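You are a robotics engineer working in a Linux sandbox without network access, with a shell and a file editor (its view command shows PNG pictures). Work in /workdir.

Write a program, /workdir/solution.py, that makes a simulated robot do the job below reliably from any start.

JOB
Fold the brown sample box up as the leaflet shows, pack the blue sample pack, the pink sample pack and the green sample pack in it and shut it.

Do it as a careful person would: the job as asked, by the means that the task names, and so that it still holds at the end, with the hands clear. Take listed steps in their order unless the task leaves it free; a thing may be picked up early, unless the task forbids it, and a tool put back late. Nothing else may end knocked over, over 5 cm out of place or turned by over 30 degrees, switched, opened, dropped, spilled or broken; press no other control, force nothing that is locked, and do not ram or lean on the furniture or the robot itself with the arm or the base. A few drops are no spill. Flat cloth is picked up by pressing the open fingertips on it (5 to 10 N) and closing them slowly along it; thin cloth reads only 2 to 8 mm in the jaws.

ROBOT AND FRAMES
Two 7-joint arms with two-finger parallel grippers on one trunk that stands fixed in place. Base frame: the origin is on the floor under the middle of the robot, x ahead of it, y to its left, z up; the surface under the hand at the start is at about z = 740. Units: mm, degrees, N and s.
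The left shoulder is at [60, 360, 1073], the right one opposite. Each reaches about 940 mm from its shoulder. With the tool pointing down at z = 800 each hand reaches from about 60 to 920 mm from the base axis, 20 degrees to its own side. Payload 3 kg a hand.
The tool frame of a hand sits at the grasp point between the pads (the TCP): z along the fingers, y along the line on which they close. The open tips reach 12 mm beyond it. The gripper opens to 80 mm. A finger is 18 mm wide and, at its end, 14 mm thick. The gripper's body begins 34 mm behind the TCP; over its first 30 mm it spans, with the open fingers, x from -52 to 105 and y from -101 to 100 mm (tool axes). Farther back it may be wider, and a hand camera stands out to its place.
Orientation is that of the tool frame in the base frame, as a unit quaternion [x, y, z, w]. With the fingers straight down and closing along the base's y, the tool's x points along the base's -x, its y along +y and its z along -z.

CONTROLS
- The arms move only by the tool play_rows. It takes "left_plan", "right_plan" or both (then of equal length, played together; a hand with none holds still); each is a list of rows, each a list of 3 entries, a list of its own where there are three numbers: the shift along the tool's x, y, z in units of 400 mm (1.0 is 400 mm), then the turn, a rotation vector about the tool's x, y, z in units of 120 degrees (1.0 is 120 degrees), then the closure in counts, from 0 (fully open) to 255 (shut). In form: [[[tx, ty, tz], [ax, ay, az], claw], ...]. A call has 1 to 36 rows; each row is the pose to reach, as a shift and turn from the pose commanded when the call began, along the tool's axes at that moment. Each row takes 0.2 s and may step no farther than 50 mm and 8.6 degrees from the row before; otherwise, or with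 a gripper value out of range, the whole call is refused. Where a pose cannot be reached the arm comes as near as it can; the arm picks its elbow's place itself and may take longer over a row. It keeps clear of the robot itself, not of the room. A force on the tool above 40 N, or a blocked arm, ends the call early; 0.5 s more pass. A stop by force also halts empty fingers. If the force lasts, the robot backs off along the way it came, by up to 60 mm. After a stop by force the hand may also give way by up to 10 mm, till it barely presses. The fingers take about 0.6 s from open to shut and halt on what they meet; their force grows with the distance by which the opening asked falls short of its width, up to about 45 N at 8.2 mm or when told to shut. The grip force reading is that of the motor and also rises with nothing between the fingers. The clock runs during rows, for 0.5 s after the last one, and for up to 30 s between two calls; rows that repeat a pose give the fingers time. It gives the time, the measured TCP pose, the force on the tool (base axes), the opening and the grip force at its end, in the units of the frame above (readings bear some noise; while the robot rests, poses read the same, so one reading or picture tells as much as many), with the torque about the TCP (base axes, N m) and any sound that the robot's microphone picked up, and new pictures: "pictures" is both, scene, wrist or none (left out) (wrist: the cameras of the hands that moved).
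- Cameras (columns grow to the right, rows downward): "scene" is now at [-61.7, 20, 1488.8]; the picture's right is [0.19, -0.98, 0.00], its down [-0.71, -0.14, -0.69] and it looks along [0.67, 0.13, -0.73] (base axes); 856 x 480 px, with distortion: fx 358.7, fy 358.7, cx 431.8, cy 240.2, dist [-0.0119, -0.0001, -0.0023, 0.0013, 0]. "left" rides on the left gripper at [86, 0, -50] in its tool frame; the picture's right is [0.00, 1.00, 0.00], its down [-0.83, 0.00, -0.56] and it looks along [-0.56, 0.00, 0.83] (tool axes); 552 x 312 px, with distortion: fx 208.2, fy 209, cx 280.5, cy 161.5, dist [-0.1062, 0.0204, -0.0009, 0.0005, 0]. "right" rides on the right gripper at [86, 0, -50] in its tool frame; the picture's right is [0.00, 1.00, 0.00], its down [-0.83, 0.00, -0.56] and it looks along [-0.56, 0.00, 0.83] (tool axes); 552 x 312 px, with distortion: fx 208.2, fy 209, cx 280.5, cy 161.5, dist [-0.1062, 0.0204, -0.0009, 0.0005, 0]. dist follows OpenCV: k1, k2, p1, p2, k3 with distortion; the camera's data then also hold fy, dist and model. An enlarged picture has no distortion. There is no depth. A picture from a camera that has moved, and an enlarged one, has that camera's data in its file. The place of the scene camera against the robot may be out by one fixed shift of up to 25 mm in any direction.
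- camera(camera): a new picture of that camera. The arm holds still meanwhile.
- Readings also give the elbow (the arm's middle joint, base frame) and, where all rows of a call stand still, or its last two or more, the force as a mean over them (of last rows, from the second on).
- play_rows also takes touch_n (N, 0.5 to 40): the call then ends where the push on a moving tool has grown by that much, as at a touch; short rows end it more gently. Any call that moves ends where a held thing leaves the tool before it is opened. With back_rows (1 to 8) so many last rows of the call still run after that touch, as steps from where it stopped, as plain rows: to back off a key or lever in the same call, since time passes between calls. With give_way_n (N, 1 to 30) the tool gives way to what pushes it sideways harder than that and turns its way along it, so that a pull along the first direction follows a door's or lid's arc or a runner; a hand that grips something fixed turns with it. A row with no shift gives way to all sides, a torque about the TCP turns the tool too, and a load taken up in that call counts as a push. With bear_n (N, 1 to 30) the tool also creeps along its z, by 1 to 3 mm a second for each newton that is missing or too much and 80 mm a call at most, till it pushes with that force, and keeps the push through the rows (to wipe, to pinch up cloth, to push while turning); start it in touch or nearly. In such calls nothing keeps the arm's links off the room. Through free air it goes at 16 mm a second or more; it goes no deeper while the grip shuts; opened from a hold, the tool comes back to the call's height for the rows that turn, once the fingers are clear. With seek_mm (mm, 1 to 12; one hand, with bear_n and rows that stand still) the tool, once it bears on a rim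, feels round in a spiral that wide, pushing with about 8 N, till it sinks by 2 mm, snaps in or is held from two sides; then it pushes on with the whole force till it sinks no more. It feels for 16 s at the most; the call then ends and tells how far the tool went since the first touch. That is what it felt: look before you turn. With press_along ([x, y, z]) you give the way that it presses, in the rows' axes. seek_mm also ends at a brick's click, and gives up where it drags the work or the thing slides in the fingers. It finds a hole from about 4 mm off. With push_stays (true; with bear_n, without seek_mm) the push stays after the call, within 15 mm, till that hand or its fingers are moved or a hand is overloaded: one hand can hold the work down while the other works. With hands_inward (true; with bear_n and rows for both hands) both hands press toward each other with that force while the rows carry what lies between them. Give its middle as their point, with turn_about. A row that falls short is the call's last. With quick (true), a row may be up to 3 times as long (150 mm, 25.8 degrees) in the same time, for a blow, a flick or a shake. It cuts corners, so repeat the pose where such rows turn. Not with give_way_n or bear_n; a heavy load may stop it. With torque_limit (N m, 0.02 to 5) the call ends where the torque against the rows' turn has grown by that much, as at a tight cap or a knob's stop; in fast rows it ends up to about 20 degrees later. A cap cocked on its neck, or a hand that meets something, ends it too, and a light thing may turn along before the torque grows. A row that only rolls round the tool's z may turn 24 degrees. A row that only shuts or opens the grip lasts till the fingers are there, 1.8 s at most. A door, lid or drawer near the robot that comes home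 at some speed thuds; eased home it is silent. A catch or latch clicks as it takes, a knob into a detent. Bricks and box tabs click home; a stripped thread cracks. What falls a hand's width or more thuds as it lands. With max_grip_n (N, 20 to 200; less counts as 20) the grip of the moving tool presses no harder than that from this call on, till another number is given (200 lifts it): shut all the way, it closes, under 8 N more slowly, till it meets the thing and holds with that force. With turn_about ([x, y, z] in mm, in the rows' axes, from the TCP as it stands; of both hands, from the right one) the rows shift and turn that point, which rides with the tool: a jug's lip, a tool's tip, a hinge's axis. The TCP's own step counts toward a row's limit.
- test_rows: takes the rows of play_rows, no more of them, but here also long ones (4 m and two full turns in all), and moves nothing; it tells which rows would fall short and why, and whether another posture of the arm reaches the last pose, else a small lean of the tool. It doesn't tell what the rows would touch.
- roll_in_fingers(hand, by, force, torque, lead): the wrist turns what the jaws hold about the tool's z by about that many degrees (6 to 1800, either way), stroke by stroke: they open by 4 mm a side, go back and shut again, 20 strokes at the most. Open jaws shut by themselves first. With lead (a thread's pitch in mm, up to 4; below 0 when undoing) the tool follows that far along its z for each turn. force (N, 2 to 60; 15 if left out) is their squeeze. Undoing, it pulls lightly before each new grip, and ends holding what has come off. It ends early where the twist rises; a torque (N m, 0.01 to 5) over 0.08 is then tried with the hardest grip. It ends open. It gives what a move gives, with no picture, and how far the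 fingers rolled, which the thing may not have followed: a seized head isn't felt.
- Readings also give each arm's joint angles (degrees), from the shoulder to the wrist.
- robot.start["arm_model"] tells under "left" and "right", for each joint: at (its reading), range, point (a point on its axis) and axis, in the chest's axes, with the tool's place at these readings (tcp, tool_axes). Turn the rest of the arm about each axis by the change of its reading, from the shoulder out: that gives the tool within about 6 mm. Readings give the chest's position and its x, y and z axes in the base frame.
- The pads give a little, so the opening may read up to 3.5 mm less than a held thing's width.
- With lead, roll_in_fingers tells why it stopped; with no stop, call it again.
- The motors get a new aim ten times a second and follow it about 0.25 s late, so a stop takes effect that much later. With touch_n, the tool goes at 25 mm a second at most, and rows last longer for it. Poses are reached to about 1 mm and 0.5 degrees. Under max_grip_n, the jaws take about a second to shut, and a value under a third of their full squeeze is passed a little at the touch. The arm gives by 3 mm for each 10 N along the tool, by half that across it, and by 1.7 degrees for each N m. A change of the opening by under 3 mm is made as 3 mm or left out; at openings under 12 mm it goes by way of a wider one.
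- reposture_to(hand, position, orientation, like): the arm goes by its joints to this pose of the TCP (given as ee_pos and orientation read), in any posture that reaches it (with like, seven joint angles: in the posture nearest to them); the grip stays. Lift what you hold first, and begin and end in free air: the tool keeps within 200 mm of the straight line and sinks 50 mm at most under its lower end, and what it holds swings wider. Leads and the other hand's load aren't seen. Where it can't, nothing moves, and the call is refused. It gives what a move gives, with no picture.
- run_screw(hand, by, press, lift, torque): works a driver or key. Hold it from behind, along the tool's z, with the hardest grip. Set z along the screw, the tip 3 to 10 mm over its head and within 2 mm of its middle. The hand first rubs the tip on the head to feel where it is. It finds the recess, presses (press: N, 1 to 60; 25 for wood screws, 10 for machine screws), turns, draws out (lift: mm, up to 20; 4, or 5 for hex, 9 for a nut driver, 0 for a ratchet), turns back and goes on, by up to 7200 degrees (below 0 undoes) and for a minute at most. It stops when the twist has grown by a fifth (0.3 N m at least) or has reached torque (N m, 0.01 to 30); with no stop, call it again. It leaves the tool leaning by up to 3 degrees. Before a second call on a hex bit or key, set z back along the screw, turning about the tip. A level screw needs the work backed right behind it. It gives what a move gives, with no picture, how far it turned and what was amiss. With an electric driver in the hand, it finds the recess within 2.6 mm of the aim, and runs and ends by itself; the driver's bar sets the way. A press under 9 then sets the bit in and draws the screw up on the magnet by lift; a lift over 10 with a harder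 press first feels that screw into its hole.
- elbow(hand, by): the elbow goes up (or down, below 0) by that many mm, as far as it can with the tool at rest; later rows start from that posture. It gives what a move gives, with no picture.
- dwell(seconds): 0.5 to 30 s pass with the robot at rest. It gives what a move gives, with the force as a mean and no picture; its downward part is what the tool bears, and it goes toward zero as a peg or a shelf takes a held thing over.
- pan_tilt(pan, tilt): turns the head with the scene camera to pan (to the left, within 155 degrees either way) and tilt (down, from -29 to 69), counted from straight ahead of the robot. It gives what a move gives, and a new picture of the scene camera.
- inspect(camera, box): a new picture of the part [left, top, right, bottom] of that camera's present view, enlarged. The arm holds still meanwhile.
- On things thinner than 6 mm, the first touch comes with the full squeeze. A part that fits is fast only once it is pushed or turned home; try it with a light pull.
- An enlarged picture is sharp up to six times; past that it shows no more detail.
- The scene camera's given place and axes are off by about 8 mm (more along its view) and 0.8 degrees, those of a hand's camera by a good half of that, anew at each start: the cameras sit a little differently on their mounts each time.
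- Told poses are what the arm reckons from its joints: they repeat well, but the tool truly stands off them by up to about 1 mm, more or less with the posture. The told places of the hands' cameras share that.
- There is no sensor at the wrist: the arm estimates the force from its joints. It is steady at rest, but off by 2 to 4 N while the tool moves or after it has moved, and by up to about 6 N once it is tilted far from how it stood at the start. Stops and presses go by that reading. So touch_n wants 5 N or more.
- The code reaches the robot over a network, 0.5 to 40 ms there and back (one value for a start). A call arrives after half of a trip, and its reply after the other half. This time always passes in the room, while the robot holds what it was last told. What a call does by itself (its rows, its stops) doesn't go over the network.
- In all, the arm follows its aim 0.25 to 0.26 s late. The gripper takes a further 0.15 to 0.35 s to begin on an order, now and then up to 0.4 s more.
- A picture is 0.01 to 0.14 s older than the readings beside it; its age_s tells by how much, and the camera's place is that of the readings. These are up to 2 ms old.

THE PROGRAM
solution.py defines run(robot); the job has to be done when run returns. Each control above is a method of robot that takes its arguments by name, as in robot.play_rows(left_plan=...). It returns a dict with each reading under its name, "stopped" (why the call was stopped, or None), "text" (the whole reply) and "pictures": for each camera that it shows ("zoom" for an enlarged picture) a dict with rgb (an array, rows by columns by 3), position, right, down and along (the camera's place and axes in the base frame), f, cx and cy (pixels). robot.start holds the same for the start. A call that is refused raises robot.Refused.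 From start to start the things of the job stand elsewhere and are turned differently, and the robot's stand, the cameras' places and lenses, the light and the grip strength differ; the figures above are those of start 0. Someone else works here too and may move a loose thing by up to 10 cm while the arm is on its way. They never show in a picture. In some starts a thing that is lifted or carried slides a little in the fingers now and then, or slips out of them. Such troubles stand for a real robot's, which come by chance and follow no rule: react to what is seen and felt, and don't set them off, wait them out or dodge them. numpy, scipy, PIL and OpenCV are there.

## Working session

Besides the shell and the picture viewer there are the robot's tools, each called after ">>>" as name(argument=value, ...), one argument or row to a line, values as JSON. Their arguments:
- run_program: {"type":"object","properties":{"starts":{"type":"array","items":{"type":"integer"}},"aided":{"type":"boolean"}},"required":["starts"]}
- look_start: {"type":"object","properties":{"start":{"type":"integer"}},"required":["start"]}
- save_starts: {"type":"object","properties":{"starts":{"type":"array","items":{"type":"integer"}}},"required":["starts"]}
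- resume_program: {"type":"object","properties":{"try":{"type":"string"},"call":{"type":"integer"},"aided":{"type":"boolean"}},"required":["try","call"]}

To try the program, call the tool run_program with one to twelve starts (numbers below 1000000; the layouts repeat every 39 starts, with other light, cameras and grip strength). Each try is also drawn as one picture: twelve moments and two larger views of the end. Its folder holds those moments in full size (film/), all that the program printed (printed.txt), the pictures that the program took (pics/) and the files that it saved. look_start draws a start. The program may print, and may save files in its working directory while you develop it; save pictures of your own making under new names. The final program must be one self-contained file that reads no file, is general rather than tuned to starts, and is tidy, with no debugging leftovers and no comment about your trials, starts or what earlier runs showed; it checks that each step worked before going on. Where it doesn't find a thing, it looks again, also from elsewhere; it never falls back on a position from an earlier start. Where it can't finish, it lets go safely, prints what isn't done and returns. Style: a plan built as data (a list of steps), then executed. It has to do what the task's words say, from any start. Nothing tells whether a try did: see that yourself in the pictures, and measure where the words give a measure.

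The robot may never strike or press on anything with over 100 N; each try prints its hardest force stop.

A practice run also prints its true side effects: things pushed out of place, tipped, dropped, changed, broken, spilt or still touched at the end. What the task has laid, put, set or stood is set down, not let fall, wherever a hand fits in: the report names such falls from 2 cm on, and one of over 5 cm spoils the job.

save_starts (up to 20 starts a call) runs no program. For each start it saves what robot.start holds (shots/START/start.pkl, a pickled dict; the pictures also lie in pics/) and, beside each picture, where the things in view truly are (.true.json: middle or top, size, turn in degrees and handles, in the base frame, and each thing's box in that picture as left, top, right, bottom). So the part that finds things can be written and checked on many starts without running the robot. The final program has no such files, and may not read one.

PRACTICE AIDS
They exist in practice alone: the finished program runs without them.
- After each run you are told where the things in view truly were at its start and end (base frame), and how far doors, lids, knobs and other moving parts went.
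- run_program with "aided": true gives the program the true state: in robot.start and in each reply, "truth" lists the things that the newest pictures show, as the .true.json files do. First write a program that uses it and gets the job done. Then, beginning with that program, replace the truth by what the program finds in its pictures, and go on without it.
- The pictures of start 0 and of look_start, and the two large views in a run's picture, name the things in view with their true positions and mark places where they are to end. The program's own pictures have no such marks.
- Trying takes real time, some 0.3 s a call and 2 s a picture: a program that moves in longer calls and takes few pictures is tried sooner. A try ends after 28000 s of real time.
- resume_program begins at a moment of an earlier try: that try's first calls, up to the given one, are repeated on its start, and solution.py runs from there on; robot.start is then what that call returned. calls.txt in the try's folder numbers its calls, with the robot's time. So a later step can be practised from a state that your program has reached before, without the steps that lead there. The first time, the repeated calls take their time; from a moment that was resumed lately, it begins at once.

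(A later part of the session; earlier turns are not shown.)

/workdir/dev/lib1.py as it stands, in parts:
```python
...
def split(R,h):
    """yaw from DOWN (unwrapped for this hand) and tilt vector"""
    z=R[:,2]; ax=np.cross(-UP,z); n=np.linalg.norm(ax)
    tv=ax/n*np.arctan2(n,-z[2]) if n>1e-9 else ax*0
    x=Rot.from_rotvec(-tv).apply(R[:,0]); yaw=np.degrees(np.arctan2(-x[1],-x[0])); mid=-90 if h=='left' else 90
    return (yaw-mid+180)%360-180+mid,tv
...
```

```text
truly, parts that move: brown sample box right side turns from 90 (shut) to 0 (open) degrees: 0 at the start, 0 to 137.4 on the way, 89.5 at the end; brown sample box right back ear turns from 90 (shut) to 0 (open) degrees: 0 at the start, -5.9 to 163.1 on the way, 89.7 at the end; brown sample box right front ear turns from 90 (shut) to 0 (open) degrees: -0 at the start, -5.9 to 135.4 on the way, 89.6 at the end; brown sample box back wall turns from 90 (shut) to 0 (open) degrees: -0 at the start, -0.4 to 90.5 on the way, 87.9 at the end; brown sample box front wall turns from 90 (shut) to 0 (open) degrees: -0 at the start, -1 to 90.9 on the way, 89.4 at the end; brown sample box wall top turns from 90 (shut) to 0 (open) degrees: -0 at the start, -0.5 to 88.1 on the way, 83.4 at the end; brown sample box right lid wing turns from 90 (shut) to 0 (open) degrees: 0 at the start, 0 to 155.8 on the way, 89.9 at the end; brown sample box inner wall turns from 90 (shut) to 0 (open) degrees: 0 at the start, 0 to 111 on the way, 95.7 at the end

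start 3008: the program ran to its end; ended at 726 s after 384 calls; force stops 0; side effects: none; picture: runs/112_start3008/film.png
truly, at the start (base frame, mm): brown sample box middle [666.0, -48.0, 741.0], turned -163.0 degrees; blue sample pack middle [526.0, 204.0, 749.0], turned -142.0 degrees; brown sample box inside top [666.0, -49.0, 743.0], turned -163.0 degrees; pink sample pack middle [645.0, 331.0, 749.0], turned 164.0 degrees; green sample pack middle [768.0, 338.0, 749.0], turned 123.0 degrees; brown sample box back wall middle [698.0, -149.0, 741.0], turned to -0.0 degrees (shut 90.0, open 0.0); brown sample box right back ear middle [587.0, -183.0, 741.0], turned to 0.0 degrees (shut 90.0, open 0.0); brown sample box lid middle [728.0, -244.0, 741.0], turned to 0.0 degrees (shut 90.0, open 0.0); brown sample box right side middle [556.0, -82.0, 741.0], turned to 0.0 degrees (shut 90.0, open 0.0); brown sample box right lid wing middle [628.0, -279.0, 741.0], turned to 0.0 degrees (shut 90.0, open 0.0); brown sample box left back ear middle [808.0, -113.0, 741.0], turned to 0.0 degrees (shut 90.0, open 0.0); brown sample box left side middle [776.0, -13.0, 741.0], turned to 0.0 degrees (shut 90.0, open 0.0); brown sample box left lid wing middle [829.0, -216.0, 741.0], turned to 0.0 degrees (shut 90.0, open 0.0); leaflet middle [941.0, -68.0, 873.0], turned -80.0 degrees; brown sample box front wall middle [634.0, 53.0, 741.0], turned to -0.0 degrees (shut 90.0, open 0.0); brown sample box lid flap middle [757.0, -336.0, 741.0], turned to 0.0 degrees (shut 90.0, open 0.0)
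truly, at the end (base frame, mm): brown sample box middle [576.0, -48.0, 741.0], turned 178.0 degrees; blue sample pack middle [628.0, -56.0, 752.0], turned -92.0 degrees; pink sample pack middle [587.0, -55.0, 752.0], turned 88.0 degrees; green sample pack middle [536.0, -51.0, 752.0], turned 88.0 degrees; brown sample box right back ear middle [509.0, -125.0, 766.0], turned to 89.6 degrees (shut 90.0, open 0.0); brown sample box back wall middle [574.0, -131.0, 766.0], turned to 87.6 degrees (shut 90.0, open 0.0); brown sample box left back ear middle [639.0, -128.0, 766.0], turned to 89.6 degrees (shut 90.0, open 0.0)
truly, parts that move: brown sample box back wall turns from 90 (shut) to 0 (open) degrees: -0 at the start, -0.1 to 90.5 on the way, 87.6 at the end; brown sample box right back ear turns from 90 (shut) to 0 (open) degrees: 0 at the start, -5.5 to 165.6 on the way, 89.6 at the end; brown sample box lid turns from 90 (shut) to 0 (open) degrees: 0 at the start, -1.1 to 94.9 on the way, 94.9 at the end; brown sample box right side turns from 90 (shut) to 0 (open) degrees: 0 at the start, 0 to 137.2 on the way, 89.6 at the end; brown sample box right lid wing turns from 90 (shut) to 0 (open) degrees: 0 at the start, -0.1 to 156.9 on the way, 90.3 at the end; brown sample box left back ear turns from 90 (shut) to 0 (open) degrees: 0 at the start, -6.3 to 164.1 on the way, 89.6 at the end; brown sample box left side turns from 90 (shut) to 0 (open) degrees: 0 at the start, 0 to 137.6 on the way, 89.6 at the end; brown sample box left lid wing turns from 90 (shut) to 0 (open) degrees: 0 at the start, 0 to 160 on the way, 91.9 at the end

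start 3010: the program ran to its end; ended at 709 s after 373 calls; force stops 0; side effects: none; picture: runs/112_start3010/film.png
truly, at the start (base frame, mm): brown sample box middle [591.0, -219.0, 741.0], turned -173.0 degrees; blue sample pack middle [627.0, 65.0, 749.0], turned -139.0 degrees; brown sample box inside top [592.0, -221.0, 743.0], turned -173.0 degrees; pink sample pack middle [574.0, 228.0, 749.0], turned -76.0 degrees; green sample pack middle [776.0, 153.0, 749.0], turned 135.0 degrees; brown sample box back wall middle [605.0, -324.0, 741.0], turned to -0.0 degrees (shut 90.0, open 0.0); brown sample box right side middle [477.0, -234.0, 741.0], turned to 0.0 degrees (shut 90.0, open 0.0); brown sample box front wall middle [578.0, -114.0, 741.0], turned to -0.0 degrees (shut 90.0, open 0.0); brown sample box left side middle [706.0, -204.0, 741.0], turned to 0.0 degrees (shut 90.0, open 0.0); brown sample box right back ear middle [491.0, -339.0, 741.0], turned to 0.0 degrees (shut 90.0, open 0.0); brown sample box wall top middle [574.0, -87.0, 741.0], turned to -0.0 degrees (shut 90.0, open 0.0); brown sample box right front ear middle [463.0, -128.0, 741.0], turned to -0.0 degrees (shut 90.0, open 0.0); brown sample box left back ear middle [720.0, -309.0, 741.0], turned to 0.0 degrees (shut 90.0, open 0.0); brown sample box inner wall middle [571.0, -61.0, 741.0], turned to 0.0 degrees (shut 90.0, open 0.0); brown sample box left front ear middle [692.0, -98.0, 741.0], turned to -0.0 degrees (shut 90.0, open 0.0); brown sample box lid middle [618.0, -424.0, 741.0], turned to 0.0 degrees (shut 90.0, open 0.0)
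truly, at the end (base frame, mm): brown sample box middle [581.0, -39.0, 741.0], turned 179.0 degrees; blue sample pack middle [634.0, -43.0, 752.0], turned -91.0 degrees; pink sample pack middle [593.0, -50.0, 752.0], turned -91.0 degrees; green sample pack middle [541.0, -40.0, 752.0], turned 89.0 degrees; brown sample box right back ear middle [515.0, -116.0, 766.0], turned to 89.5 degrees (shut 90.0, open 0.0); brown sample box back wall middle [579.0, -122.0, 766.0], turned to 87.5 degrees (shut 90.0, open 0.0)
truly, parts that move: brown sample box back wall turns from 90 (shut) to 0 (open) degrees: -0 at the start, -0.6 to 90.5 on the way, 87.5 at the end; brown sample box right side turns from 90 (shut) to 0 (open) degrees: 0 at the start, 0 to 137.7 on the way, 89.6 at the end; brown sample box front wall turns from 90 (shut) to 0 (open) degrees: -0 at the start, -0.2 to 90.9 on the way, 89.5 at the end; brown sample box left side turns from 90 (shut) to 0 (open) degrees: 0 at the start, 0 to 137.2 on the way, 89.6 at the end; brown sample box right back ear turns from 90 (shut) to 0 (open) degrees: 0 at the start, -6.5 to 163.1 on the way, 89.5 at the end; brown sample box wall top turns from 90 (shut) to 0 (open) degrees: -0 at the start, -0.4 to 87.6 on the way, 82.1 at the end; brown sample box right front ear turns from 90 (shut) to 0 (open) degrees: -0 at the start, -6.5 to 135.5 on the way, 89.6 at the end; brown sample box left back ear turns from 90 (shut) to 0 (open) degrees: 0 at the start, -5.5 to 167 on the way, 89.6 at the end

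start 3013: the program ran to its end; ended at 764 s after 404 calls; force stops 0; side effects: none; picture: runs/112_start3013/film.png
truly, at the start (base frame, mm): brown sample box middle [577.0, 4.0, 741.0], turned -179.0 degrees; blue sample pack middle [639.0, 333.0, 749.0], turned -175.0 degrees; brown sample box inside top [577.0, 3.0, 743.0], turned -179.0 degrees; pink sample pack middle [569.0, 249.0, 749.0], turned -6.0 degrees; green sample pack middle [843.0, 336.0, 749.0], turned 37.0 degrees; brown sample box back wall middle [579.0, -101.0, 741.0], turned to -0.0 degrees (shut 90.0, open 0.0); brown sample box lid middle [580.0, -202.0, 741.0], turned to 0.0 degrees (shut 90.0, open 0.0); brown sample box right back ear middle [463.0, -103.0, 741.0], turned to 0.0 degrees (shut 90.0, open 0.0); brown sample box right lid wing middle [475.0, -207.0, 741.0], turned to 0.0 degrees (shut 90.0, open 0.0); brown sample box left back ear middle [694.0, -99.0, 741.0], turned to 0.0 degrees (shut 90.0, open 0.0); brown sample box left lid wing middle [686.0, -204.0, 741.0], turned to 0.0 degrees (shut 90.0, open 0.0); brown sample box right side middle [462.0, 3.0, 741.0], turned to 0.0 degrees (shut 90.0, open 0.0); brown sample box lid flap middle [582.0, -298.0, 741.0], turned to 0.0 degrees (shut 90.0, open 0.0); brown sample box left side middle [693.0, 6.0, 741.0], turned to 0.0 degrees (shut 90.0, open 0.0); brown sample box front wall middle [576.0, 110.0, 741.0], turned to -0.0 degrees (shut 90.0, open 0.0); brown sample box right front ear middle [460.0, 110.0, 741.0], turned to -0.0 degrees (shut 90.0, open 0.0)
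truly, at the end (base frame, mm): brown sample box middle [573.0, -42.0, 741.0], turned 179.0 degrees; blue sample pack middle [623.0, -46.0, 752.0], turned -91.0 degrees; pink sample pack middle [582.0, -49.0, 752.0], turned 89.0 degrees; green sample pack middle [530.0, -45.0, 752.0], turned 89.0 degrees; brown sample box right back ear middle [508.0, -120.0, 766.0], turned to 89.4 degrees (shut 90.0, open 0.0); brown sample box back wall middle [572.0, -125.0, 766.0], turned to 88.1 degrees (shut 90.0, open 0.0); brown sample box left back ear middle [637.0, -122.0, 766.0], turned to 89.5 degrees (shut 90.0, open 0.0)
truly, parts that move: brown sample box back wall turns from 90 (shut) to 0 (open) degrees: -0 at the start, -0.2 to 90.5 on the way, 88.1 at the end; brown sample box lid turns from 90 (shut) to 0 (open) degrees: 0 at the start, -1.1 to 94.4 on the way, 94.4 at the end; brown sample box right back ear turns from 90 (shut) to 0 (open) degrees: 0 at the start, -6 to 167.2 on the way, 89.4 at the end; brown sample box right lid wing turns from 90 (shut) to 0 (open) degrees: 0 at the start, 0 to 155.7 on the way, 89.8 at the end; brown sample box left back ear turns from 90 (shut) to 0 (open) degrees: 0 at the start, -5.4 to 162.1 on the way, 89.5 at the end; brown sample box left lid wing turns from 90 (shut) to 0 (open) degrees: 0 at the start, 0 to 158 on the way, 91.1 at the end; brown sample box right side turns from 90 (shut) to 0 (open) degrees: 0 at the start, 0 to 137.4 on the way, 89.6 at the end; brown sample box lid flap turns from 90 (shut) to 0 (open) degrees: 0 at the start, 0 to 102.2 on the way, 85.4 at the end
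pack the green pack: stopped in row 7 (left hand): the held thing left the tool; the commanded pose is now the measured one
pack the green pack: stopped in row 12 (left hand): the held thing left the tool; the commanded pose is now the measured one

start 3016: the program ran to its end; ended at 736 s after 388 calls; force stops 1, the hardest at 40 N; side effects: none; picture: runs/112_start3016/film.png
truly, at the start (base frame, mm): brown sample box middle [579.0, -84.0, 741.0], turned -157.0 degrees; blue sample pack middle [512.0, 269.0, 749.0], turned 145.0 degrees; brown sample box inside top [579.0, -86.0, 743.0], turned -157.0 degrees; pink sample pack middle [672.0, 154.0, 749.0], turned 31.0 degrees; green sample pack middle [683.0, 275.0, 749.0], turned -28.0 degrees; brown sample box back wall middle [621.0, -181.0, 741.0], turned to -0.0 degrees (shut 90.0, open 0.0); brown sample box left side middle [685.0, -38.0, 741.0], turned to 0.0 degrees (shut 90.0, open 0.0); brown sample box left back ear middle [726.0, -135.0, 741.0], turned to 0.0 degrees (shut 90.0, open 0.0); brown sample box right side middle [472.0, -130.0, 741.0], turned to 0.0 degrees (shut 90.0, open 0.0); brown sample box right back ear middle [515.0, -227.0, 741.0], turned to 0.0 degrees (shut 90.0, open 0.0); brown sample box front wall middle [536.0, 13.0, 741.0], turned to -0.0 degrees (shut 90.0, open 0.0); brown sample box lid middle [661.0, -273.0, 741.0], turned to 0.0 degrees (shut 90.0, open 0.0); brown sample box wall top middle [525.0, 38.0, 741.0], turned to -0.0 degrees (shut 90.0, open 0.0); brown sample box left front ear middle [642.0, 61.0, 741.0], turned to -0.0 degrees (shut 90.0, open 0.0); brown sample box left lid wing middle [759.0, -234.0, 741.0], turned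 to 0.0 degrees (shut 90.0, open 0.0); brown sample box right front ear middle [430.0, -32.0, 741.0], turned to -0.0 degrees (shut 90.0, open 0.0)
truly, at the end (base frame, mm): brown sample box middle [536.0, -45.0, 741.0], turned 179.0 degrees; blue sample pack middle [589.0, -49.0, 752.0], turned 89.0 degrees; pink sample pack middle [548.0, -55.0, 752.0], turned 89.0 degrees; green sample pack middle [494.0, -47.0, 752.0], turned -92.0 degrees; brown sample box right back ear middle [470.0, -123.0, 766.0], turned to 89.4 degrees (shut 90.0, open 0.0); brown sample box back wall middle [535.0, -128.0, 766.0], turned to 87.8 degrees (shut 90.0, open 0.0); brown sample box left back ear middle [599.0, -125.0, 766.0], turned to 89.4 degrees (shut 90.0, open 0.0)
truly, parts that move: brown sample box back wall turns from 90 (shut) to 0 (open) degrees: -0 at the start, -0.2 to 90.5 on the way, 87.8 at the end; brown sample box left side turns from 90 (shut) to 0 (open) degrees: 0 at the start, 0 to 138.4 on the way, 89.6 at the end; brown sample box left back ear turns from 90 (shut) to 0 (open) degrees: 0 at the start, -8 to 164.5 on the way, 89.4 at the end; brown sample box right side turns from 90 (shut) to 0 (open) degrees: 0 at the start, 0 to 136.6 on the way, 89.6 at the end; brown sample box right back ear turns from 90 (shut) to 0 (open) degrees: 0 at the start, -4.4 to 165.8 on the way, 89.4 at the end; brown sample box front wall turns from 90 (shut) to 0 (open) degrees: -0 at the start, -0.7 to 90.8 on the way, 89.5 at the end; brown sample box lid turns from 90 (shut) to 0 (open) degrees: 0 at the start, -1 to 94.6 on the way, 94.6 at the end; brown sample box wall top turns from 90 (shut) to 0 (open) degrees: -0 at the start, -0.4 to 87.6 on the way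, 82.3 at the end
fold the near side up: stopped in row 2 (left hand): the force on the tool passed its limit at 40 N (the readings are from after the stop); the commanded pose is now the measured one

start 3019: the program ran to its end; ended at 789 s after 422 calls; force stops 4, the hardest at 40 N; side effects: none; picture: runs/112_start3019/film.png
truly, at the start (base frame, mm): brown sample box middle [552.0, -36.0, 741.0], turned -165.0 degrees; blue sample pack middle [769.0, 324.0, 749.0], turned 145.0 degrees; brown sample box inside top [552.0, -38.0, 743.0], turned -165.0 degrees; pink sample pack middle [573.0, 260.0, 749.0], turned -120.0 degrees; green sample pack middle [710.0, 202.0, 749.0], turned 154.0 degrees; brown sample box left back ear middle [691.0, -108.0, 741.0], turned to 0.0 degrees (shut 90.0, open 0.0); brown sample box back wall middle [579.0, -139.0, 741.0], turned to -0.0 degrees (shut 90.0, open 0.0); brown sample box left lid wing middle [708.0, -212.0, 741.0], turned to 0.0 degrees (shut 90.0, open 0.0); brown sample box left side middle [664.0, -7.0, 741.0], turned to 0.0 degrees (shut 90.0, open 0.0); brown sample box lid middle [605.0, -236.0, 741.0], turned to 0.0 degrees (shut 90.0, open 0.0); brown sample box right back ear middle [468.0, -168.0, 741.0], turned to 0.0 degrees (shut 90.0, open 0.0); brown sample box lid flap middle [630.0, -329.0, 741.0], turned to 0.0 degrees (shut 90.0, open 0.0); brown sample box right lid wing middle [504.0, -266.0, 741.0], turned to 0.0 degrees (shut 90.0, open 0.0); leaflet middle [944.0, -6.0, 873.0], turned -96.0 degrees; brown sample box left front ear middle [636.0, 97.0, 741.0], turned to -0.0 degrees (shut 90.0, open 0.0); brown sample box right side middle [440.0,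 -66.0, 741.0], turned to 0.0 degrees (shut 90.0, open 0.0)
truly, at the end (base frame, mm): brown sample box middle [581.0, -41.0, 741.0], turned 179.0 degrees; blue sample pack middle [632.0, -44.0, 752.0], turned 89.0 degrees; brown sample box inside top [580.0, -42.0, 743.0], turned 179.0 degrees; pink sample pack middle [591.0, -45.0, 752.0], turned -91.0 degrees; green sample pack middle [540.0, -42.0, 752.0], turned 89.0 degrees; brown sample box right back ear middle [514.0, -118.0, 766.0], turned to 89.4 degrees (shut 90.0, open 0.0); brown sample box back wall middle [579.0, -123.0, 766.0], turned to 87.7 degrees (shut 90.0, open 0.0); brown sample box left back ear middle [644.0, -120.0, 766.0], turned to 89.4 degrees (shut 90.0, open 0.0)
truly, parts that move: brown sample box left back ear turns from 90 (shut) to 0 (open) degrees: 0 at the start, -5.3 to 166.3 on the way, 89.4 at the end; brown sample box back wall turns from 90 (shut) to 0 (open) degrees: -0 at the start, -0.3 to 90.5 on the way, 87.7 at the end; brown sample box left lid wing turns from 90 (shut) to 0 (open) degrees: 0 at the start, 0 to 156.8 on the way, 90.2 at the end; brown sample box left side turns from 90 (shut) to 0 (open) degrees: 0 at the start, 0 to 137.1 on the way, 89.6 at the end; brown sample box lid turns from 90 (shut) to 0 (open) degrees: 0 at the start, -1 to 94.8 on the way, 94.8 at the end; brown sample box right back ear turns from 90 (shut) to 0 (open) degrees: 0 at the start, -4.7 to 163.3 on the way, 89.4 at the end; brown sample box lid flap turns from 90 (shut) to 0 (open) degrees: 0 at the start, 0 to 102.7 on the way, 84.9 at the end; brown sample box right lid wing turns from 90 (shut) to 0 (open) degrees: 0 at the start, 0 to 155.5 on the way, 89.4 at the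 end
fold the near side up: stopped in row 2 (left hand): the force on the tool passed its limit at 40 N (the readings are from after the stop); the commanded pose is now the measured one
fold the near side up: stopped in row 2 (left hand): the force on the tool passed its limit at 40 N (the readings are from after the stop); the commanded pose is now the measured one
fold the near side up: stopped in row 2 (left hand): the force on the tool passed its limit at 40 N (the readings are from after the stop); the commanded pose is now the measured one
fold the near side up: stopped in row 2 (left hand): the force on the tool passed its limit at 40 N (the readings are from after the stop); the commanded pose is now the measured one
```

```bash
cd /workdir && ls runs/112_start3039 runs/112_start3039/film && ls runs/112_start3039/pics | tail -5 && cat mont.py | head -30; cat runs/112_start3039/printed.txt; tail -30 runs/112_start3039/calls.txt | cut -c1-200
```

```text
runs/112_start3039:
calls.txt
film
film.png
pics
printed.txt
solution.py

runs/112_start3039/film:
00_0s.png
01_43s.png
02_90s.png
03_144s.png
04_207s.png
05_302s.png
06_444s.png
07_519s.png
08_615s.png
09_699s.png
10_787s.png
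11_875s.png
496_zoom.png
512_scene.json
512_scene.png
513_zoom.json
513_zoom.png
import cv2,numpy as np,glob,sys,os
# usage: mont.py run pattern cols [scale] [first last]
run=sorted(glob.glob('runs/*'))[-1] if sys.argv[1]=='-' else glob.glob(f'runs/{int(sys.argv[1]):03d}*')[0]
fs=sorted(glob.glob(f'{run}/{sys.argv[2]}')); cols=int(sys.argv[3]); sc=float(sys.argv[4]) if len(sys.argv)>4 else 1
if len(sys.argv)>5: fs=[fs[i] for i in eval(sys.argv[5])]
ims=[]
for f in fs:
    im=cv2.imread(f); im=cv2.resize(im,None,fx=sc,fy=sc,interpolation=cv2.INTER_AREA)
    if not os.environ.get('RAW'): im=cv2.convertScaleAbs(im,alpha=min(2,115/im.mean()) if im.mean()<115 else 1)
    cv2.putText(im,os.path.basename(f)[:-4],(3,14),0,.5,(0,255,255),1); ims.append(im)
H=max(i.shape[0] for i in ims);W=max(i.shape[1] for i in ims)
rows=(len(ims)+cols-1)//cols; o=np.zeros((rows*H,cols*W,3),'u1')
for k,i in enumerate(ims): o[k//cols*H:k//cols*H+i.shape[0],k%cols*W:k%cols*W+i.shape[1]]=i
cv2.imwrite('m.png',o); print(run,len(fs),o.shape)
fold the near side up: stopped in row 2 (right hand): the force on the tool passed its limit at 40 N (the readings are from after the stop); the commanded pose is now the measured one
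pack the blue pack: stopped in row 4 (left hand): the held thing left the tool; the commanded pose is now the measured one
pack the blue pack: stopped in row 4 (left hand): the held thing left the tool; the commanded pose is now the measured one
shut the lid: stopped in row 2 (left hand): the force on the tool passed its limit at 40 N (the readings are from after the stop); the commanded pose is now the measured one
445 816.7 s play_rows
446 819.6 s play_rows
447 820.4 s play_rows
448 821.9 s play_rows
449 823.2 s play_rows
450 827.5 s play_rows
451 830.9 s play_rows
452 831.6 s reposture_to
453 832.7 s reposture_to
454 832.8 s camera
455 834.2 s inspect
456 839.5 s play_rows
457 839.5 s inspect
458 840.7 s play_rows
459 841.4 s play_rows
460 846.1 s play_rows
461 849.0 s play_rows
462 852.5 s play_rows
463 854.3 s play_rows
464 856.1 s play_rows
465 859.8 s play_rows
466 860.7 s play_rows
467 861.6 s play_rows
468 862.8 s play_rows
469 866.1 s play_rows
470 868.8 s play_rows
471 872.5 s play_rows
472 873.5 s reposture_to
473 873.5 s camera
474 874.9 s inspect
```

```bash
cd /workdir && cat > dev/ends.py <<'E'
import cv2,numpy as np,glob,sys
ims=[]
for d in sorted(glob.glob(f'runs/{int(sys.argv[1]):03d}_*')):
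    f=sorted(glob.glob(d+'/pics/*_zoom.png'))[-1]
    im=cv2.resize(cv2.imread(f),(480,270),interpolation=cv2.INTER_AREA)
    im=cv2.convertScaleAbs(im,alpha=min(2,115/im.mean()) if im.mean()<115 else 1)
    cv2.putText(im,d.split('start')[1],(3,16),0,.6,(0,255,255),2); ims.append(im)
while len(ims)%3: ims.append(ims[0]*0)
cv2.imwrite('m.png',np.vstack([np.hstack(ims[i:i+3]) for i in range(0,len(ims),3)]))
E
python3 dev/ends.py 112
```

```text
(no output)
```

View /workdir/m.png

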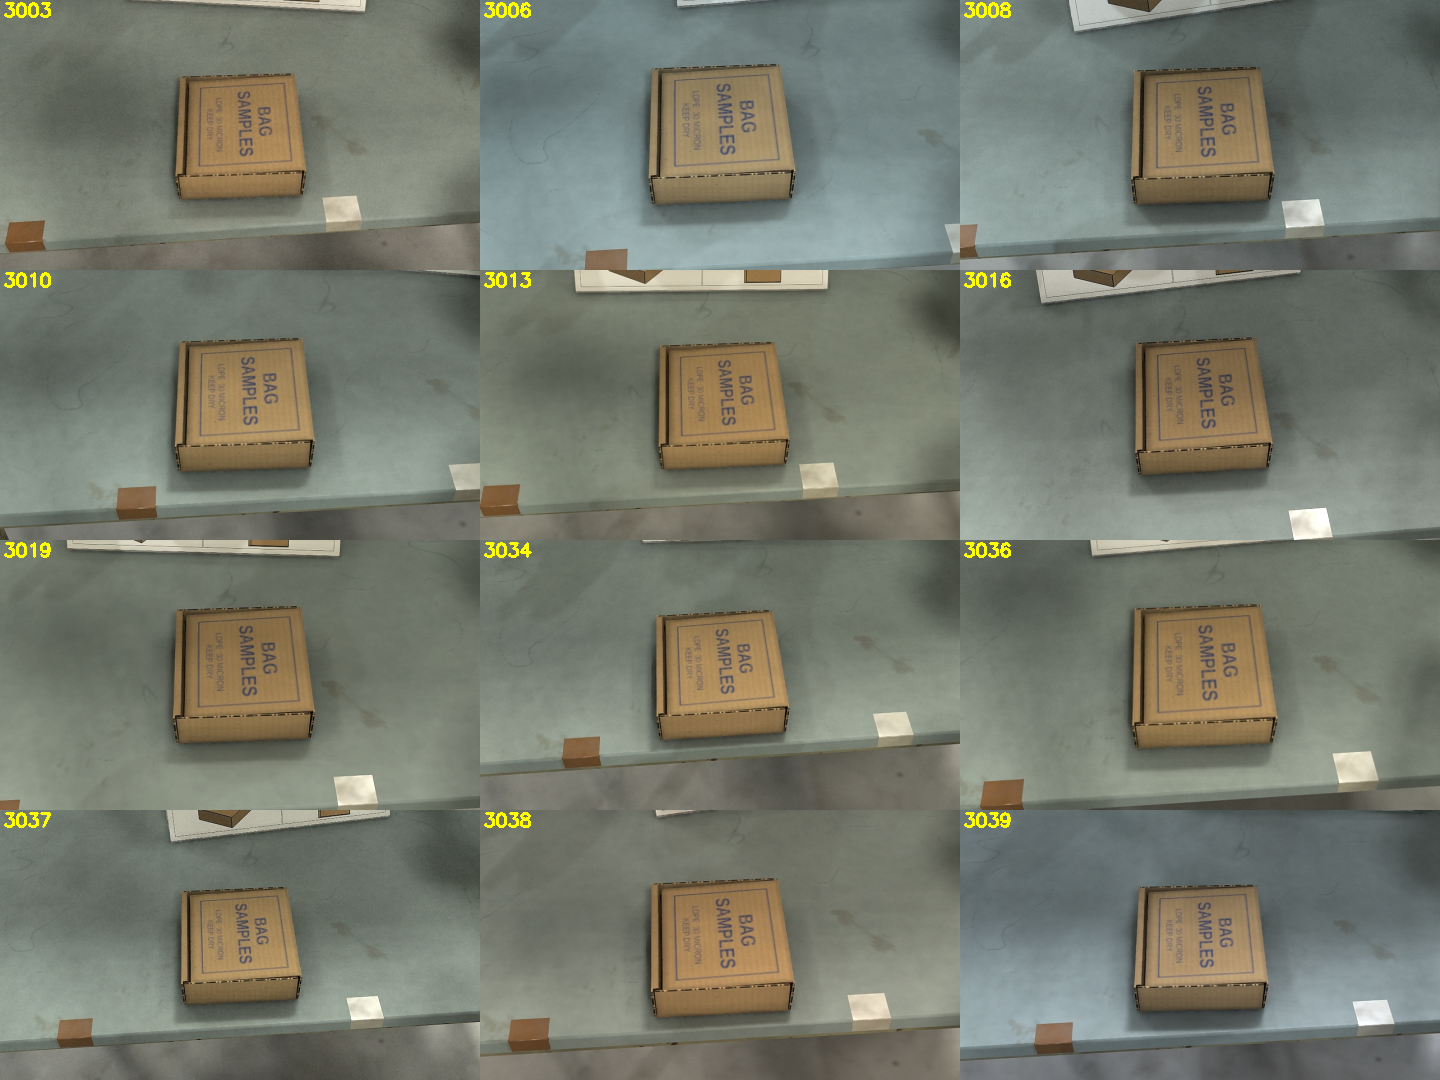

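View /workdir/runs/112_start3039/film.png

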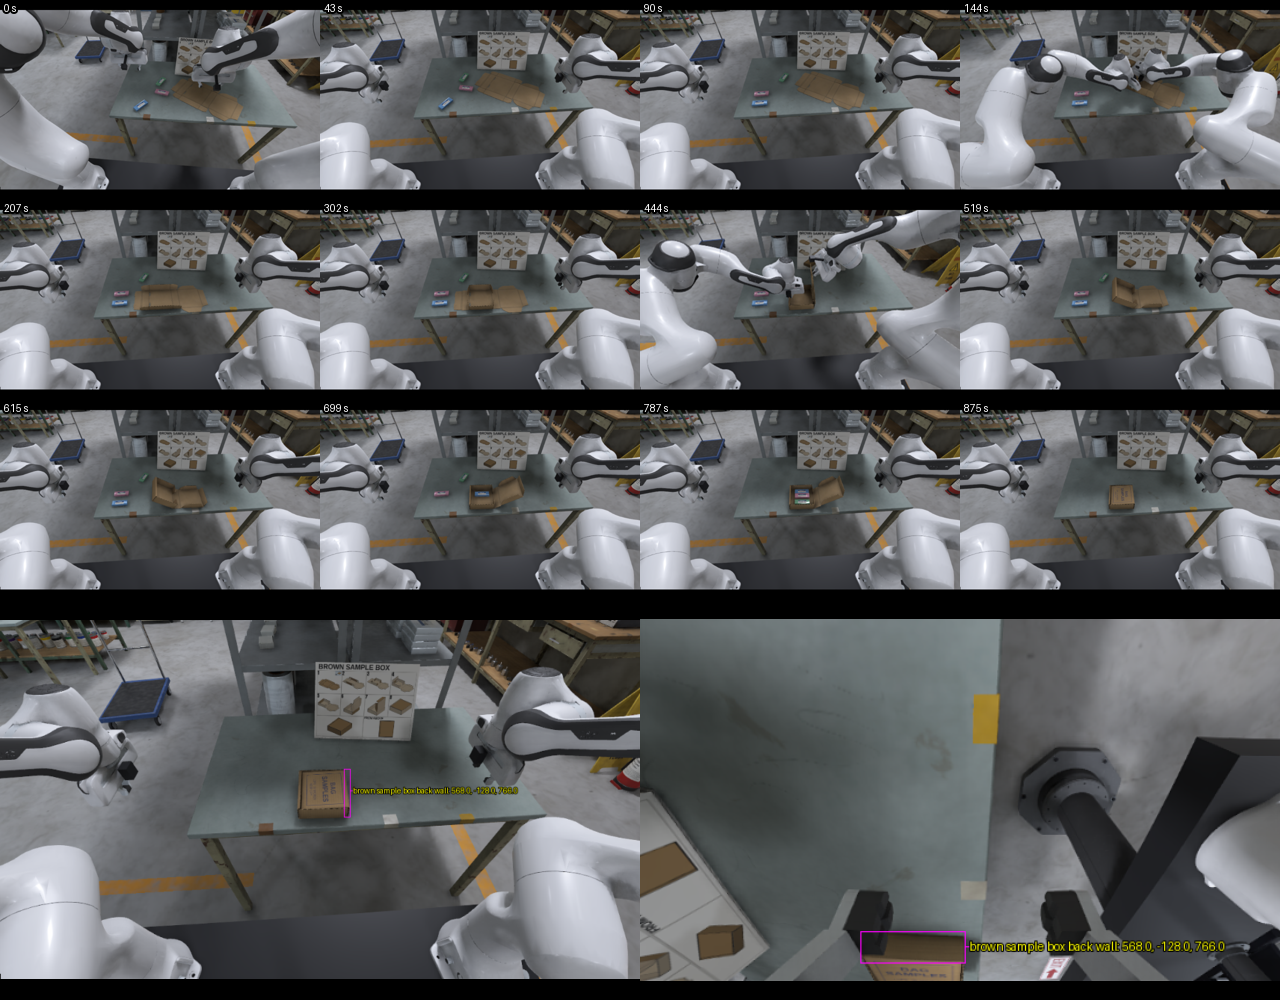

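```bash
cd /workdir && cp solution.py solution_clean_v8.py && sed -n 1,110p runs/112_start3019/calls.txt | awk '{printf "%s:%s:%s  ", $1,$2,$4} END{print ""}'; cat mr; cat src/z_debug.py
```

```text
1:4.1:reposture_to  2:8.6:reposture_to  3:9.7:pan_tilt  4:10.3:inspect  5:13.2:play_rows  6:14.2:dwell  7:14.2:camera  8:16.9:play_rows  9:17.9:dwell  10:17.9:camera  11:20.7:play_rows  12:21.7:dwell  13:21.7:camera  14:26.0:play_rows  15:29.2:reposture_to  16:32.9:play_rows  17:33.9:dwell  18:33.9:camera  19:37.2:play_rows  20:38.2:dwell  21:38.2:camera  22:42.5:play_rows  23:46.0:reposture_to  24:46.0:inspect  25:46.9:camera  26:46.9:camera  27:47.3:inspect  28:51.8:play_rows  29:51.8:inspect  30:53.3:play_rows  31:54.4:play_rows  32:55.2:play_rows  33:55.9:play_rows  34:57.2:play_rows  35:58.1:play_rows  36:59.0:play_rows  37:60.5:play_rows  38:61.8:play_rows  39:65.7:play_rows  40:70.0:play_rows  41:70.7:reposture_to  42:72.3:reposture_to  43:72.3:camera  44:73.1:inspect  45:77.7:play_rows  46:77.7:inspect  47:79.3:play_rows  48:80.4:play_rows  49:81.1:play_rows  50:82.5:play_rows  51:83.4:play_rows  52:84.2:play_rows  53:85.8:play_rows  54:87.3:play_rows  55:91.3:play_rows  56:94.9:play_rows  57:95.6:reposture_to  58:96.4:reposture_to  59:96.4:camera  60:97.1:inspect  61:101.8:play_rows  62:101.8:inspect  63:103.3:play_rows  64:104.3:play_rows  65:105.0:play_rows  66:106.3:play_rows  67:107.4:play_rows  68:108.3:play_rows  69:109.8:play_rows  70:111.1:play_rows  71:115.2:play_rows  72:118.7:play_rows  73:119.5:reposture_to  74:120.3:reposture_to  75:120.3:camera  76:121.0:inspect  77:125.7:play_rows  78:125.7:inspect  79:127.3:play_rows  80:128.4:play_rows  81:129.1:play_rows  82:130.4:play_rows  83:131.6:play_rows  84:132.4:play_rows  85:133.9:play_rows  86:135.4:play_rows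  87:139.5:play_rows  88:143.0:play_rows  89:143.8:reposture_to  90:144.6:reposture_to  91:144.6:camera  92:145.3:inspect  93:149.8:play_rows  94:149.8:inspect  95:151.4:play_rows  96:152.3:play_rows  97:153.0:play_rows  98:154.3:play_rows  99:155.5:play_rows  100:160.0:play_rows  101:162.1:play_rows  102:168.0:play_rows  103:172.5:dwell  104:174.8:play_rows  105:175.8:play_rows  106:179.6:play_rows  107:179.6:camera  108:180.3:inspect  109:184.9:play_rows  110:184.9:inspect  
#!/usr/bin/env python3
# ./mr 070_start57 386 'shut the lid' [settings] : builds solution.py for a resume at that call (real vision)
import sys,subprocess
exec(open('/workdir/dev/off.py').read())
run,n,step=sys.argv[1],int(sys.argv[2]),sys.argv[3]
R=load(run); cams,b,_=calib(R); d=[d for d in R if d['n']<=n][-1]; h=[l for l in open(f'runs/{run}/log.txt') if l.startswith('edge')][0].split(); b=tbox(d)
S=dict(cams={k:(c.error.round(3).tolist(),c.tint.round(4).tolist()) for k,c in cams.items()},edge=float(h[1]),left=float(h[3]),station=(float(h[5]),float(h[6])),box=(b.x,b.y,b.yaw),angles=tang(d),packs={c:(tpack(d,c).x,tpack(d,c).y,tpack(d,c).yaw) for c in COLOURS})
subprocess.run(['./mk','b_eyes',f"VERBOSE=('',); RESUME={S!r}; FROM=[{step!r}]\n"+(sys.argv[4] if len(sys.argv)>4 else '')]); print('state of call',d['n'])
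# ======== debug overlay
import pickle as _pk, os as _os, traceback as _tb
np.set_printoptions(precision=1,suppress=True,linewidth=200)
TRUTH={}; _LOG=open('log.txt','w'); _PICS=[]; _J=[None]
def log(*a): print(*a,file=_LOG,flush=True)
_NAMES={'right side':'near side','left side':'far side','right front ear':'near front ear','left front ear':'far front ear','right back ear':'near back ear','left back ear':'far back ear',
 'right lid wing':'near wing','left lid wing':'far wing','lid flap':'flap'}
_ORD=['floor','near side','far side','near front ear','far front ear','near back ear','far back ear','front wall','wall top','inner wall','near wing','far wing','flap','back wall','lid']
_ab=lambda n:'TIP' if n=='floor' else ''.join(w[0] for w in n.split()).upper()
def _tang():
    o={}
    for n,t in TRUTH.items():
        if 'now' in t: n=n.replace('brown sample box ',''); o[_NAMES.get(n,n)]=t['now']
    return o
def _state():
    b=TRUTH.get('brown sample box'); a=_tang()
    if not b: return ''
    return f"box({b['centre'][0]:.0f},{b['centre'][1]:.0f},{b['yaw']%360:.0f}"+(f",t{b['tilt']}" if b.get('tilt') else '')+") "+' '.join(f"{_ab(n)}{a[n]:.0f}" for n in _ORD if abs(a.get(n,0))>2)
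def _packs():
    b=TRUTH.get('brown sample box'); o=''
    if not b: return ''
    B=Frame(*b['centre'][:2],b['yaw'])
    for c in COLOURS:
        t=TRUTH.get(c+' sample pack')
        if t: p=B.to_local(t['centre']); o+=f" {c[0]}({p[0]:.0f},{p[1]:.0f},{p[2]:.0f},{wrap(t['yaw']-B.yaw,180):.0f}"+(f",t{t['tilt']}" if t.get('tilt') else '')+")"
    return o
_call=Arms.call; _N=[0]
def _dcall(s,control,**kw):
    _N[0]+=1
    if not TRUTH:
        for t in s.robot.start.get('truth') or []: TRUTH[t['name']]=t
    r=_call(s,control,**kw)
    for t in r.get('truth') or []: TRUTH[t['name']]=dict(t,n=_N[0])
    if r.get('pictures') and SAVE:
        _pk.dump(dict(control=control,kw={k:v for k,v in kw.items() if 'plan' not in k},pictures={k:{a:(cv2.imencode('.png',b)[1] if a=='rgb' else b) for a,b in c.items()} for k,c in r['pictures'].items()},truth=dict(TRUTH),n=_N[0],step=_STEP[0],aim={h:tuple(s.aim[h]) for h in HANDS},read={k:v for k,v in s.readings.items() if k.startswith(('left_','right_'))}),open(f'p{_N[0]:04d}.pkl','wb'))
    ex=[l[:200] for l in r['text'].split('\n') if any(w in l for w in('heard','leant','out of reach'))]
    if r['stopped'] and 'as much as' not in r['stopped']: ex.append(r['stopped'][:70]+' '+''.join(l[-24:] for l in r['text'].split('\n') if 'hardest' in l))
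    if ex: log('   !',_N[0],*ex)
    if VERBOSE and any(v in _STEP[0] for v in VERBOSE) and control=='play_rows':
        B=_J[0].eyes.box if _J[0] else Frame(0,0,0); f=lambda v:'['+' '.join(f'{x:.1f}' for x in v)+']'
        log('     ',_N[0],*[f"{h[0].upper()}{f(B.to_local(s.measured(h).p))} f{f(B.R.T@s.force(h))} w{s.width(h):.1f} g{s.readings[h+'_gripper_force']:.0f}" for h in HANDS if h+'_plan' in kw],_state() if r.get('truth') else '')
    return r
Arms.call=_dcall; _STEP=['start']
_carry=carry_out
_DEPTH=[0]
def carry_out(job,step):
    _J[0]=job; top=not _DEPTH[0]
    if top:
        if FROM[0] and FROM[0] not in step.what: return True
        FROM[0]=None
        if UNTIL and UNTIL in step.what: return False
    act=step.act; acted=[]
    def a(k):
        acted.append(k); _STEP[0]=step.what
        log(f"{_N[0]} t{job.arms.readings['clock']:.0f} {'' if top else 'NEED# '}{step.what}"+(f' #{k+1}' if k else ''),('<- '+_state()+' '+_cmp(job)+(_packs() if 'pack' in step.what else '')) if k or not top else '')
        try: act(k)
        except Trouble as e: log('   TROUBLE',str(e)[:200]); raise
    _DEPTH[0]+=1
    try: ok=_carry(job,step._replace(act=a))
    except Trouble as e: log('   FAILED with',e); raise
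    finally: _DEPTH[0]-=1
    if acted: log('   ','ok' if ok else 'FAILED',_state(),_packs() if any(w in step.what for w in('pack','lid')) else '',_cmp(job))
    return ok
def _cmp(job):
    E=job.eyes; b=TRUTH.get('brown sample box'); T=_tang()
    if not b: return f"seen({E.box.x:.0f},{E.box.y:.0f},{E.box.yaw%360:.0f}) "+' '.join(f"{_ab(n)}{E.angles[n]:.0f}" for n in _ORD if E.angles[n]>2)+''.join(f" {c[0]}({E.box.to_local(p.origin)[0]:.0f},{E.box.to_local(p.origin)[1]:.0f},{wrap(p.yaw-E.box.yaw,180):.0f})" for c,p in E.packs.items() if any(w in _STEP[0] for w in('pack','room')))
    tip=b.get('tilt') or 0; T['floor']=tip; T['back wall']=T.get('back wall',0)-tip; b=dict(b,centre=vec(*b['centre'])-turn(UP,b['yaw'])@vec(0,END_Y*(1-heading(tip)[0]),0))
    return f"err({E.box.x-b['centre'][0]:.1f},{E.box.y-b['centre'][1]:.1f},{wrap(E.box.yaw-b['yaw']):.1f}) "+' '.join(f"{_ab(n)}{E.angles[n]-T.get(n,0):+.0f}" for n in _ORD if n in T and abs(E.angles[n]-T[n])>4 and (n not in('wall top','inner wall') or 'roll' in _STEP[0]))
_cs=Job.choose_station
def _dcs(s):
    _cs(s)
    if RESUME: s.station=Frame(*RESUME['station'],180); s.berth=Frame(max(s.station.x,s.eyes.edge+115),s.station.y,180)
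    log(f'edge {s.eyes.edge:.0f} left {s.eyes.left:.0f} station {s.station.x:.0f} {s.station.y:.0f}',_state(),_packs(),_cmp(s))
Job.choose_station=_dcs
_sv=Eyes.survey
def _dsv(s):
    if not RESUME: return _sv(s)
    for k,(e,t) in RESUME['cams'].items():
        if k!='zoom': s.cameras[k].error,s.cameras[k].tint=vec(*e),vec(*t)
    s.edge,s.left,s.box,s.obstacles=RESUME['edge'],RESUME['left'],Frame(*RESUME['box']),np.zeros((0,2)); s.angles.update(RESUME['angles']); s.arms.clicks=2*(s.angles['front wall']>80)
    s.packs={c:Pack(*p) for c,p in RESUME['packs'].items()}; s.sightings=dict.fromkeys(COLOURS)
    s.look(LOOK)
LOOK=()
Eyes.survey=_dsv
_run=run
def run(robot):
    try: _run(robot)
    except Exception: log(_tb.format_exc()); raise
    log('end',_N[0])
DROPS=[]
_carryp=Job.carry
def _dcarry(s,goal,sag):
    B=s.eyes.box
    if DROPS and abs(B.to_local(goal.p)[1])<30 and 'pack the '+DROPS[0][0] in _STEP[0]:
        _,x,y,dyaw=DROPS.pop(0); log('   DROP',x,y,dyaw)
        _carryp(s,Pose(B.to_base((x,y,goal.p[2]-TABLE)),turn(UP,dyaw)@goal.R,0),sag); s.arms.grip('left',50); s.arms.wait(1); s.arms.go('left',s.arms.aim['left'].raised(30)); s.arms.grip('left',0); raise Trouble('dropped')
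    _carryp(s,goal,sag)
Job.carry=_dcarry
_pb=Eyes.pack_below
def _dpb(s,hand,c):
    p=_pb(s,hand,c); q=s.box.to_local(p.origin)
    if p.underside>3: log(f'   below {c} ({q[0]:.0f},{q[1]:.0f},{p.underside+9:.0f},{wrap(p.yaw-s.box.yaw,180):.0f}) true',_packs())
    return p
Eyes.pack_below=_dpb
SPLIT=[]
_mv=Arms.move
def _dmv(s,paths,step=45.0,**o):
    if SPLIT and SPLIT[0]<=_N[0]<=SPLIT[1] and len(list(paths.values())[0])>1:
        for ps in zip(*paths.values()): _mv(s,{h:[p] for h,p in zip(paths,ps)},step,**o)
    else: _mv(s,paths,step,**o)
Arms.move=_dmv
ABORT=[]
_mv2=Arms.move
def _dmv2(s,paths,step=45.0,**o):
    _mv2(s,paths,step,**o)
    if ABORT and 'shut' in _STEP[0] and _tang().get('lid',0)>ABORT[0]: ABORT.pop(0); raise Trouble('aborted')
Arms.move=_dmv2
CUT=[]
_mv3=Arms.move
def _dmv3(s,paths,step=45.0,**o):
    if CUT and 'roll' in _STEP[0] and list(paths)==['left'] and len(paths['left'])>15:
        _mv3(s,{'left':paths['left'][:CUT.pop(0)]},step,**o); raise Trouble('cut')
    _mv3(s,paths,step,**o)
Arms.move=_dmv3
```

```bash
cd /workdir && cat mk && ./mk b_eyes "VERBOSE=('',); UNTIL='lay the blank'; SPLIT=[33,200]" && tail -3 solution.py
```

```text
#!/bin/bash
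# usage: ./mk eyesfile 'python settings'
cd /workdir; cat src/a_base.py src/$1.py src/c_job.py src/z_debug.py > solution.py
echo "SAVE=True; VERBOSE=(); FROM=[None]; UNTIL=None; SEED={}; RESUME=None" >> solution.py; echo "$2" >> solution.py; python3 -m py_compile solution.py
Arms.move=_dmv3
SAVE=True; VERBOSE=(); FROM=[None]; UNTIL=None; SEED={}; RESUME=None
VERBOSE=('',); UNTIL='lay the blank'; SPLIT=[33,200]
```

```bash
cd /workdir && ./mk b_eyes "VERBOSE=('',); UNTIL='lay the blank'"
```

```text
(no output)
```

>>> run_program(
  starts=[3019],
  aided=true,
)

```text
start 3019: the program ran to its end; ended at 84 s after 44 calls; force stops 0; side effects: none; picture: runs/113_start3019/film.png
truly, at the start (base frame, mm): brown sample box middle [552.0, -36.0, 741.0], turned -165.0 degrees; blue sample pack middle [769.0, 324.0, 749.0], turned 145.0 degrees; brown sample box inside top [552.0, -38.0, 743.0], turned -165.0 degrees; pink sample pack middle [573.0, 260.0, 749.0], turned -120.0 degrees; green sample pack middle [710.0, 202.0, 749.0], turned 154.0 degrees; brown sample box left back ear middle [691.0, -108.0, 741.0], turned to 0.0 degrees (shut 90.0, open 0.0); brown sample box back wall middle [579.0, -139.0, 741.0], turned to -0.0 degrees (shut 90.0, open 0.0); brown sample box left lid wing middle [708.0, -212.0, 741.0], turned to 0.0 degrees (shut 90.0, open 0.0); brown sample box left side middle [664.0, -7.0, 741.0], turned to 0.0 degrees (shut 90.0, open 0.0); brown sample box lid middle [605.0, -236.0, 741.0], turned to 0.0 degrees (shut 90.0, open 0.0); brown sample box right back ear middle [468.0, -168.0, 741.0], turned to 0.0 degrees (shut 90.0, open 0.0); brown sample box lid flap middle [630.0, -329.0, 741.0], turned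 to 0.0 degrees (shut 90.0, open 0.0); brown sample box right lid wing middle [504.0, -266.0, 741.0], turned to 0.0 degrees (shut 90.0, open 0.0); leaflet middle [944.0, -6.0, 873.0], turned -96.0 degrees; brown sample box left front ear middle [636.0, 97.0, 741.0], turned to -0.0 degrees (shut 90.0, open 0.0); brown sample box right side middle [440.0, -66.0, 741.0], turned to 0.0 degrees (shut 90.0, open 0.0)
truly, at the end (base frame, mm): brown sample box middle [555.0, -36.0, 742.0], turned -164.0 degrees; blue sample pack middle [769.0, 324.0, 749.0], turned 145.0 degrees; brown sample box inside top [555.0, -38.0, 743.0], turned -164.0 degrees; pink sample pack middle [573.0, 260.0, 749.0], turned -120.0 degrees; green sample pack middle [710.0, 202.0, 749.0], turned 154.0 degrees; brown sample box right lid wing middle [509.0, -266.0, 741.0], turned to -0.0 degrees (shut 90.0, open 0.0); brown sample box lid flap middle [636.0, -327.0, 741.0], turned to 0.0 degrees (shut 90.0, open 0.0); brown sample box lid middle [610.0, -235.0, 741.0], turned to 0.0 degrees (shut 90.0, open 0.0); brown sample box right back ear middle [490.0, -163.0, 765.0], turned to -0.8 degrees (shut 90.0, open 0.0); brown sample box left lid wing middle [713.0, -209.0, 742.0], turned to 0.1 degrees (shut 90.0, open 0.0); brown sample box back wall middle [583.0, -138.0, 742.0], turned to -0.0 degrees (shut 90.0, open 0.0); brown sample box inner wall middle [512.0, 118.0, 742.0], turned to -0.0 degrees (shut 90.0, open 0.0)
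truly, parts that move: brown sample box left back ear turns from 90 (shut) to 0 (open) degrees: 0 at the start, 0 to 0.1 on the way, 0.1 at the end; brown sample box back wall turns from 90 (shut) to 0 (open) degrees: -0 at the start, -0 to 0.1 on the way, -0 at the end; brown sample box left lid wing turns from 90 (shut) to 0 (open) degrees: 0 at the start, 0 to 0.1 on the way, 0.1 at the end; brown sample box left side turns from 90 (shut) to 0 (open) degrees: 0 at the start, 0 to 0.1 on the way, 0.1 at the end; brown sample box lid turns from 90 (shut) to 0 (open) degrees: 0 at the start, 0 to 0 on the way, 0 at the end; brown sample box right back ear turns from 90 (shut) to 0 (open) degrees: 0 at the start, -5.8 to 0 on the way, -0.8 at the end; brown sample box lid flap turns from 90 (shut) to 0 (open) degrees: 0 at the start, 0 to 0 on the way, 0 at the end; brown sample box right lid wing turns from 90 (shut) to 0 (open) degrees: 0 at the start, 0 to 0 on the way, -0 at the end
Not done: lay the blank square; fold the far side up; fold the front ears in; fold the back ears in; lift the front wall; roll the inner wall over; click the tabs in; press the back ears in; raise the back wall; fold the near wing up; fold the far wing up; fold the flap up; set the tray down; set the tray well on the table; pack the blue pack; pack the pink pack; make room for the green pack; pack the green pack; leave room for the wings; shut the lid
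```

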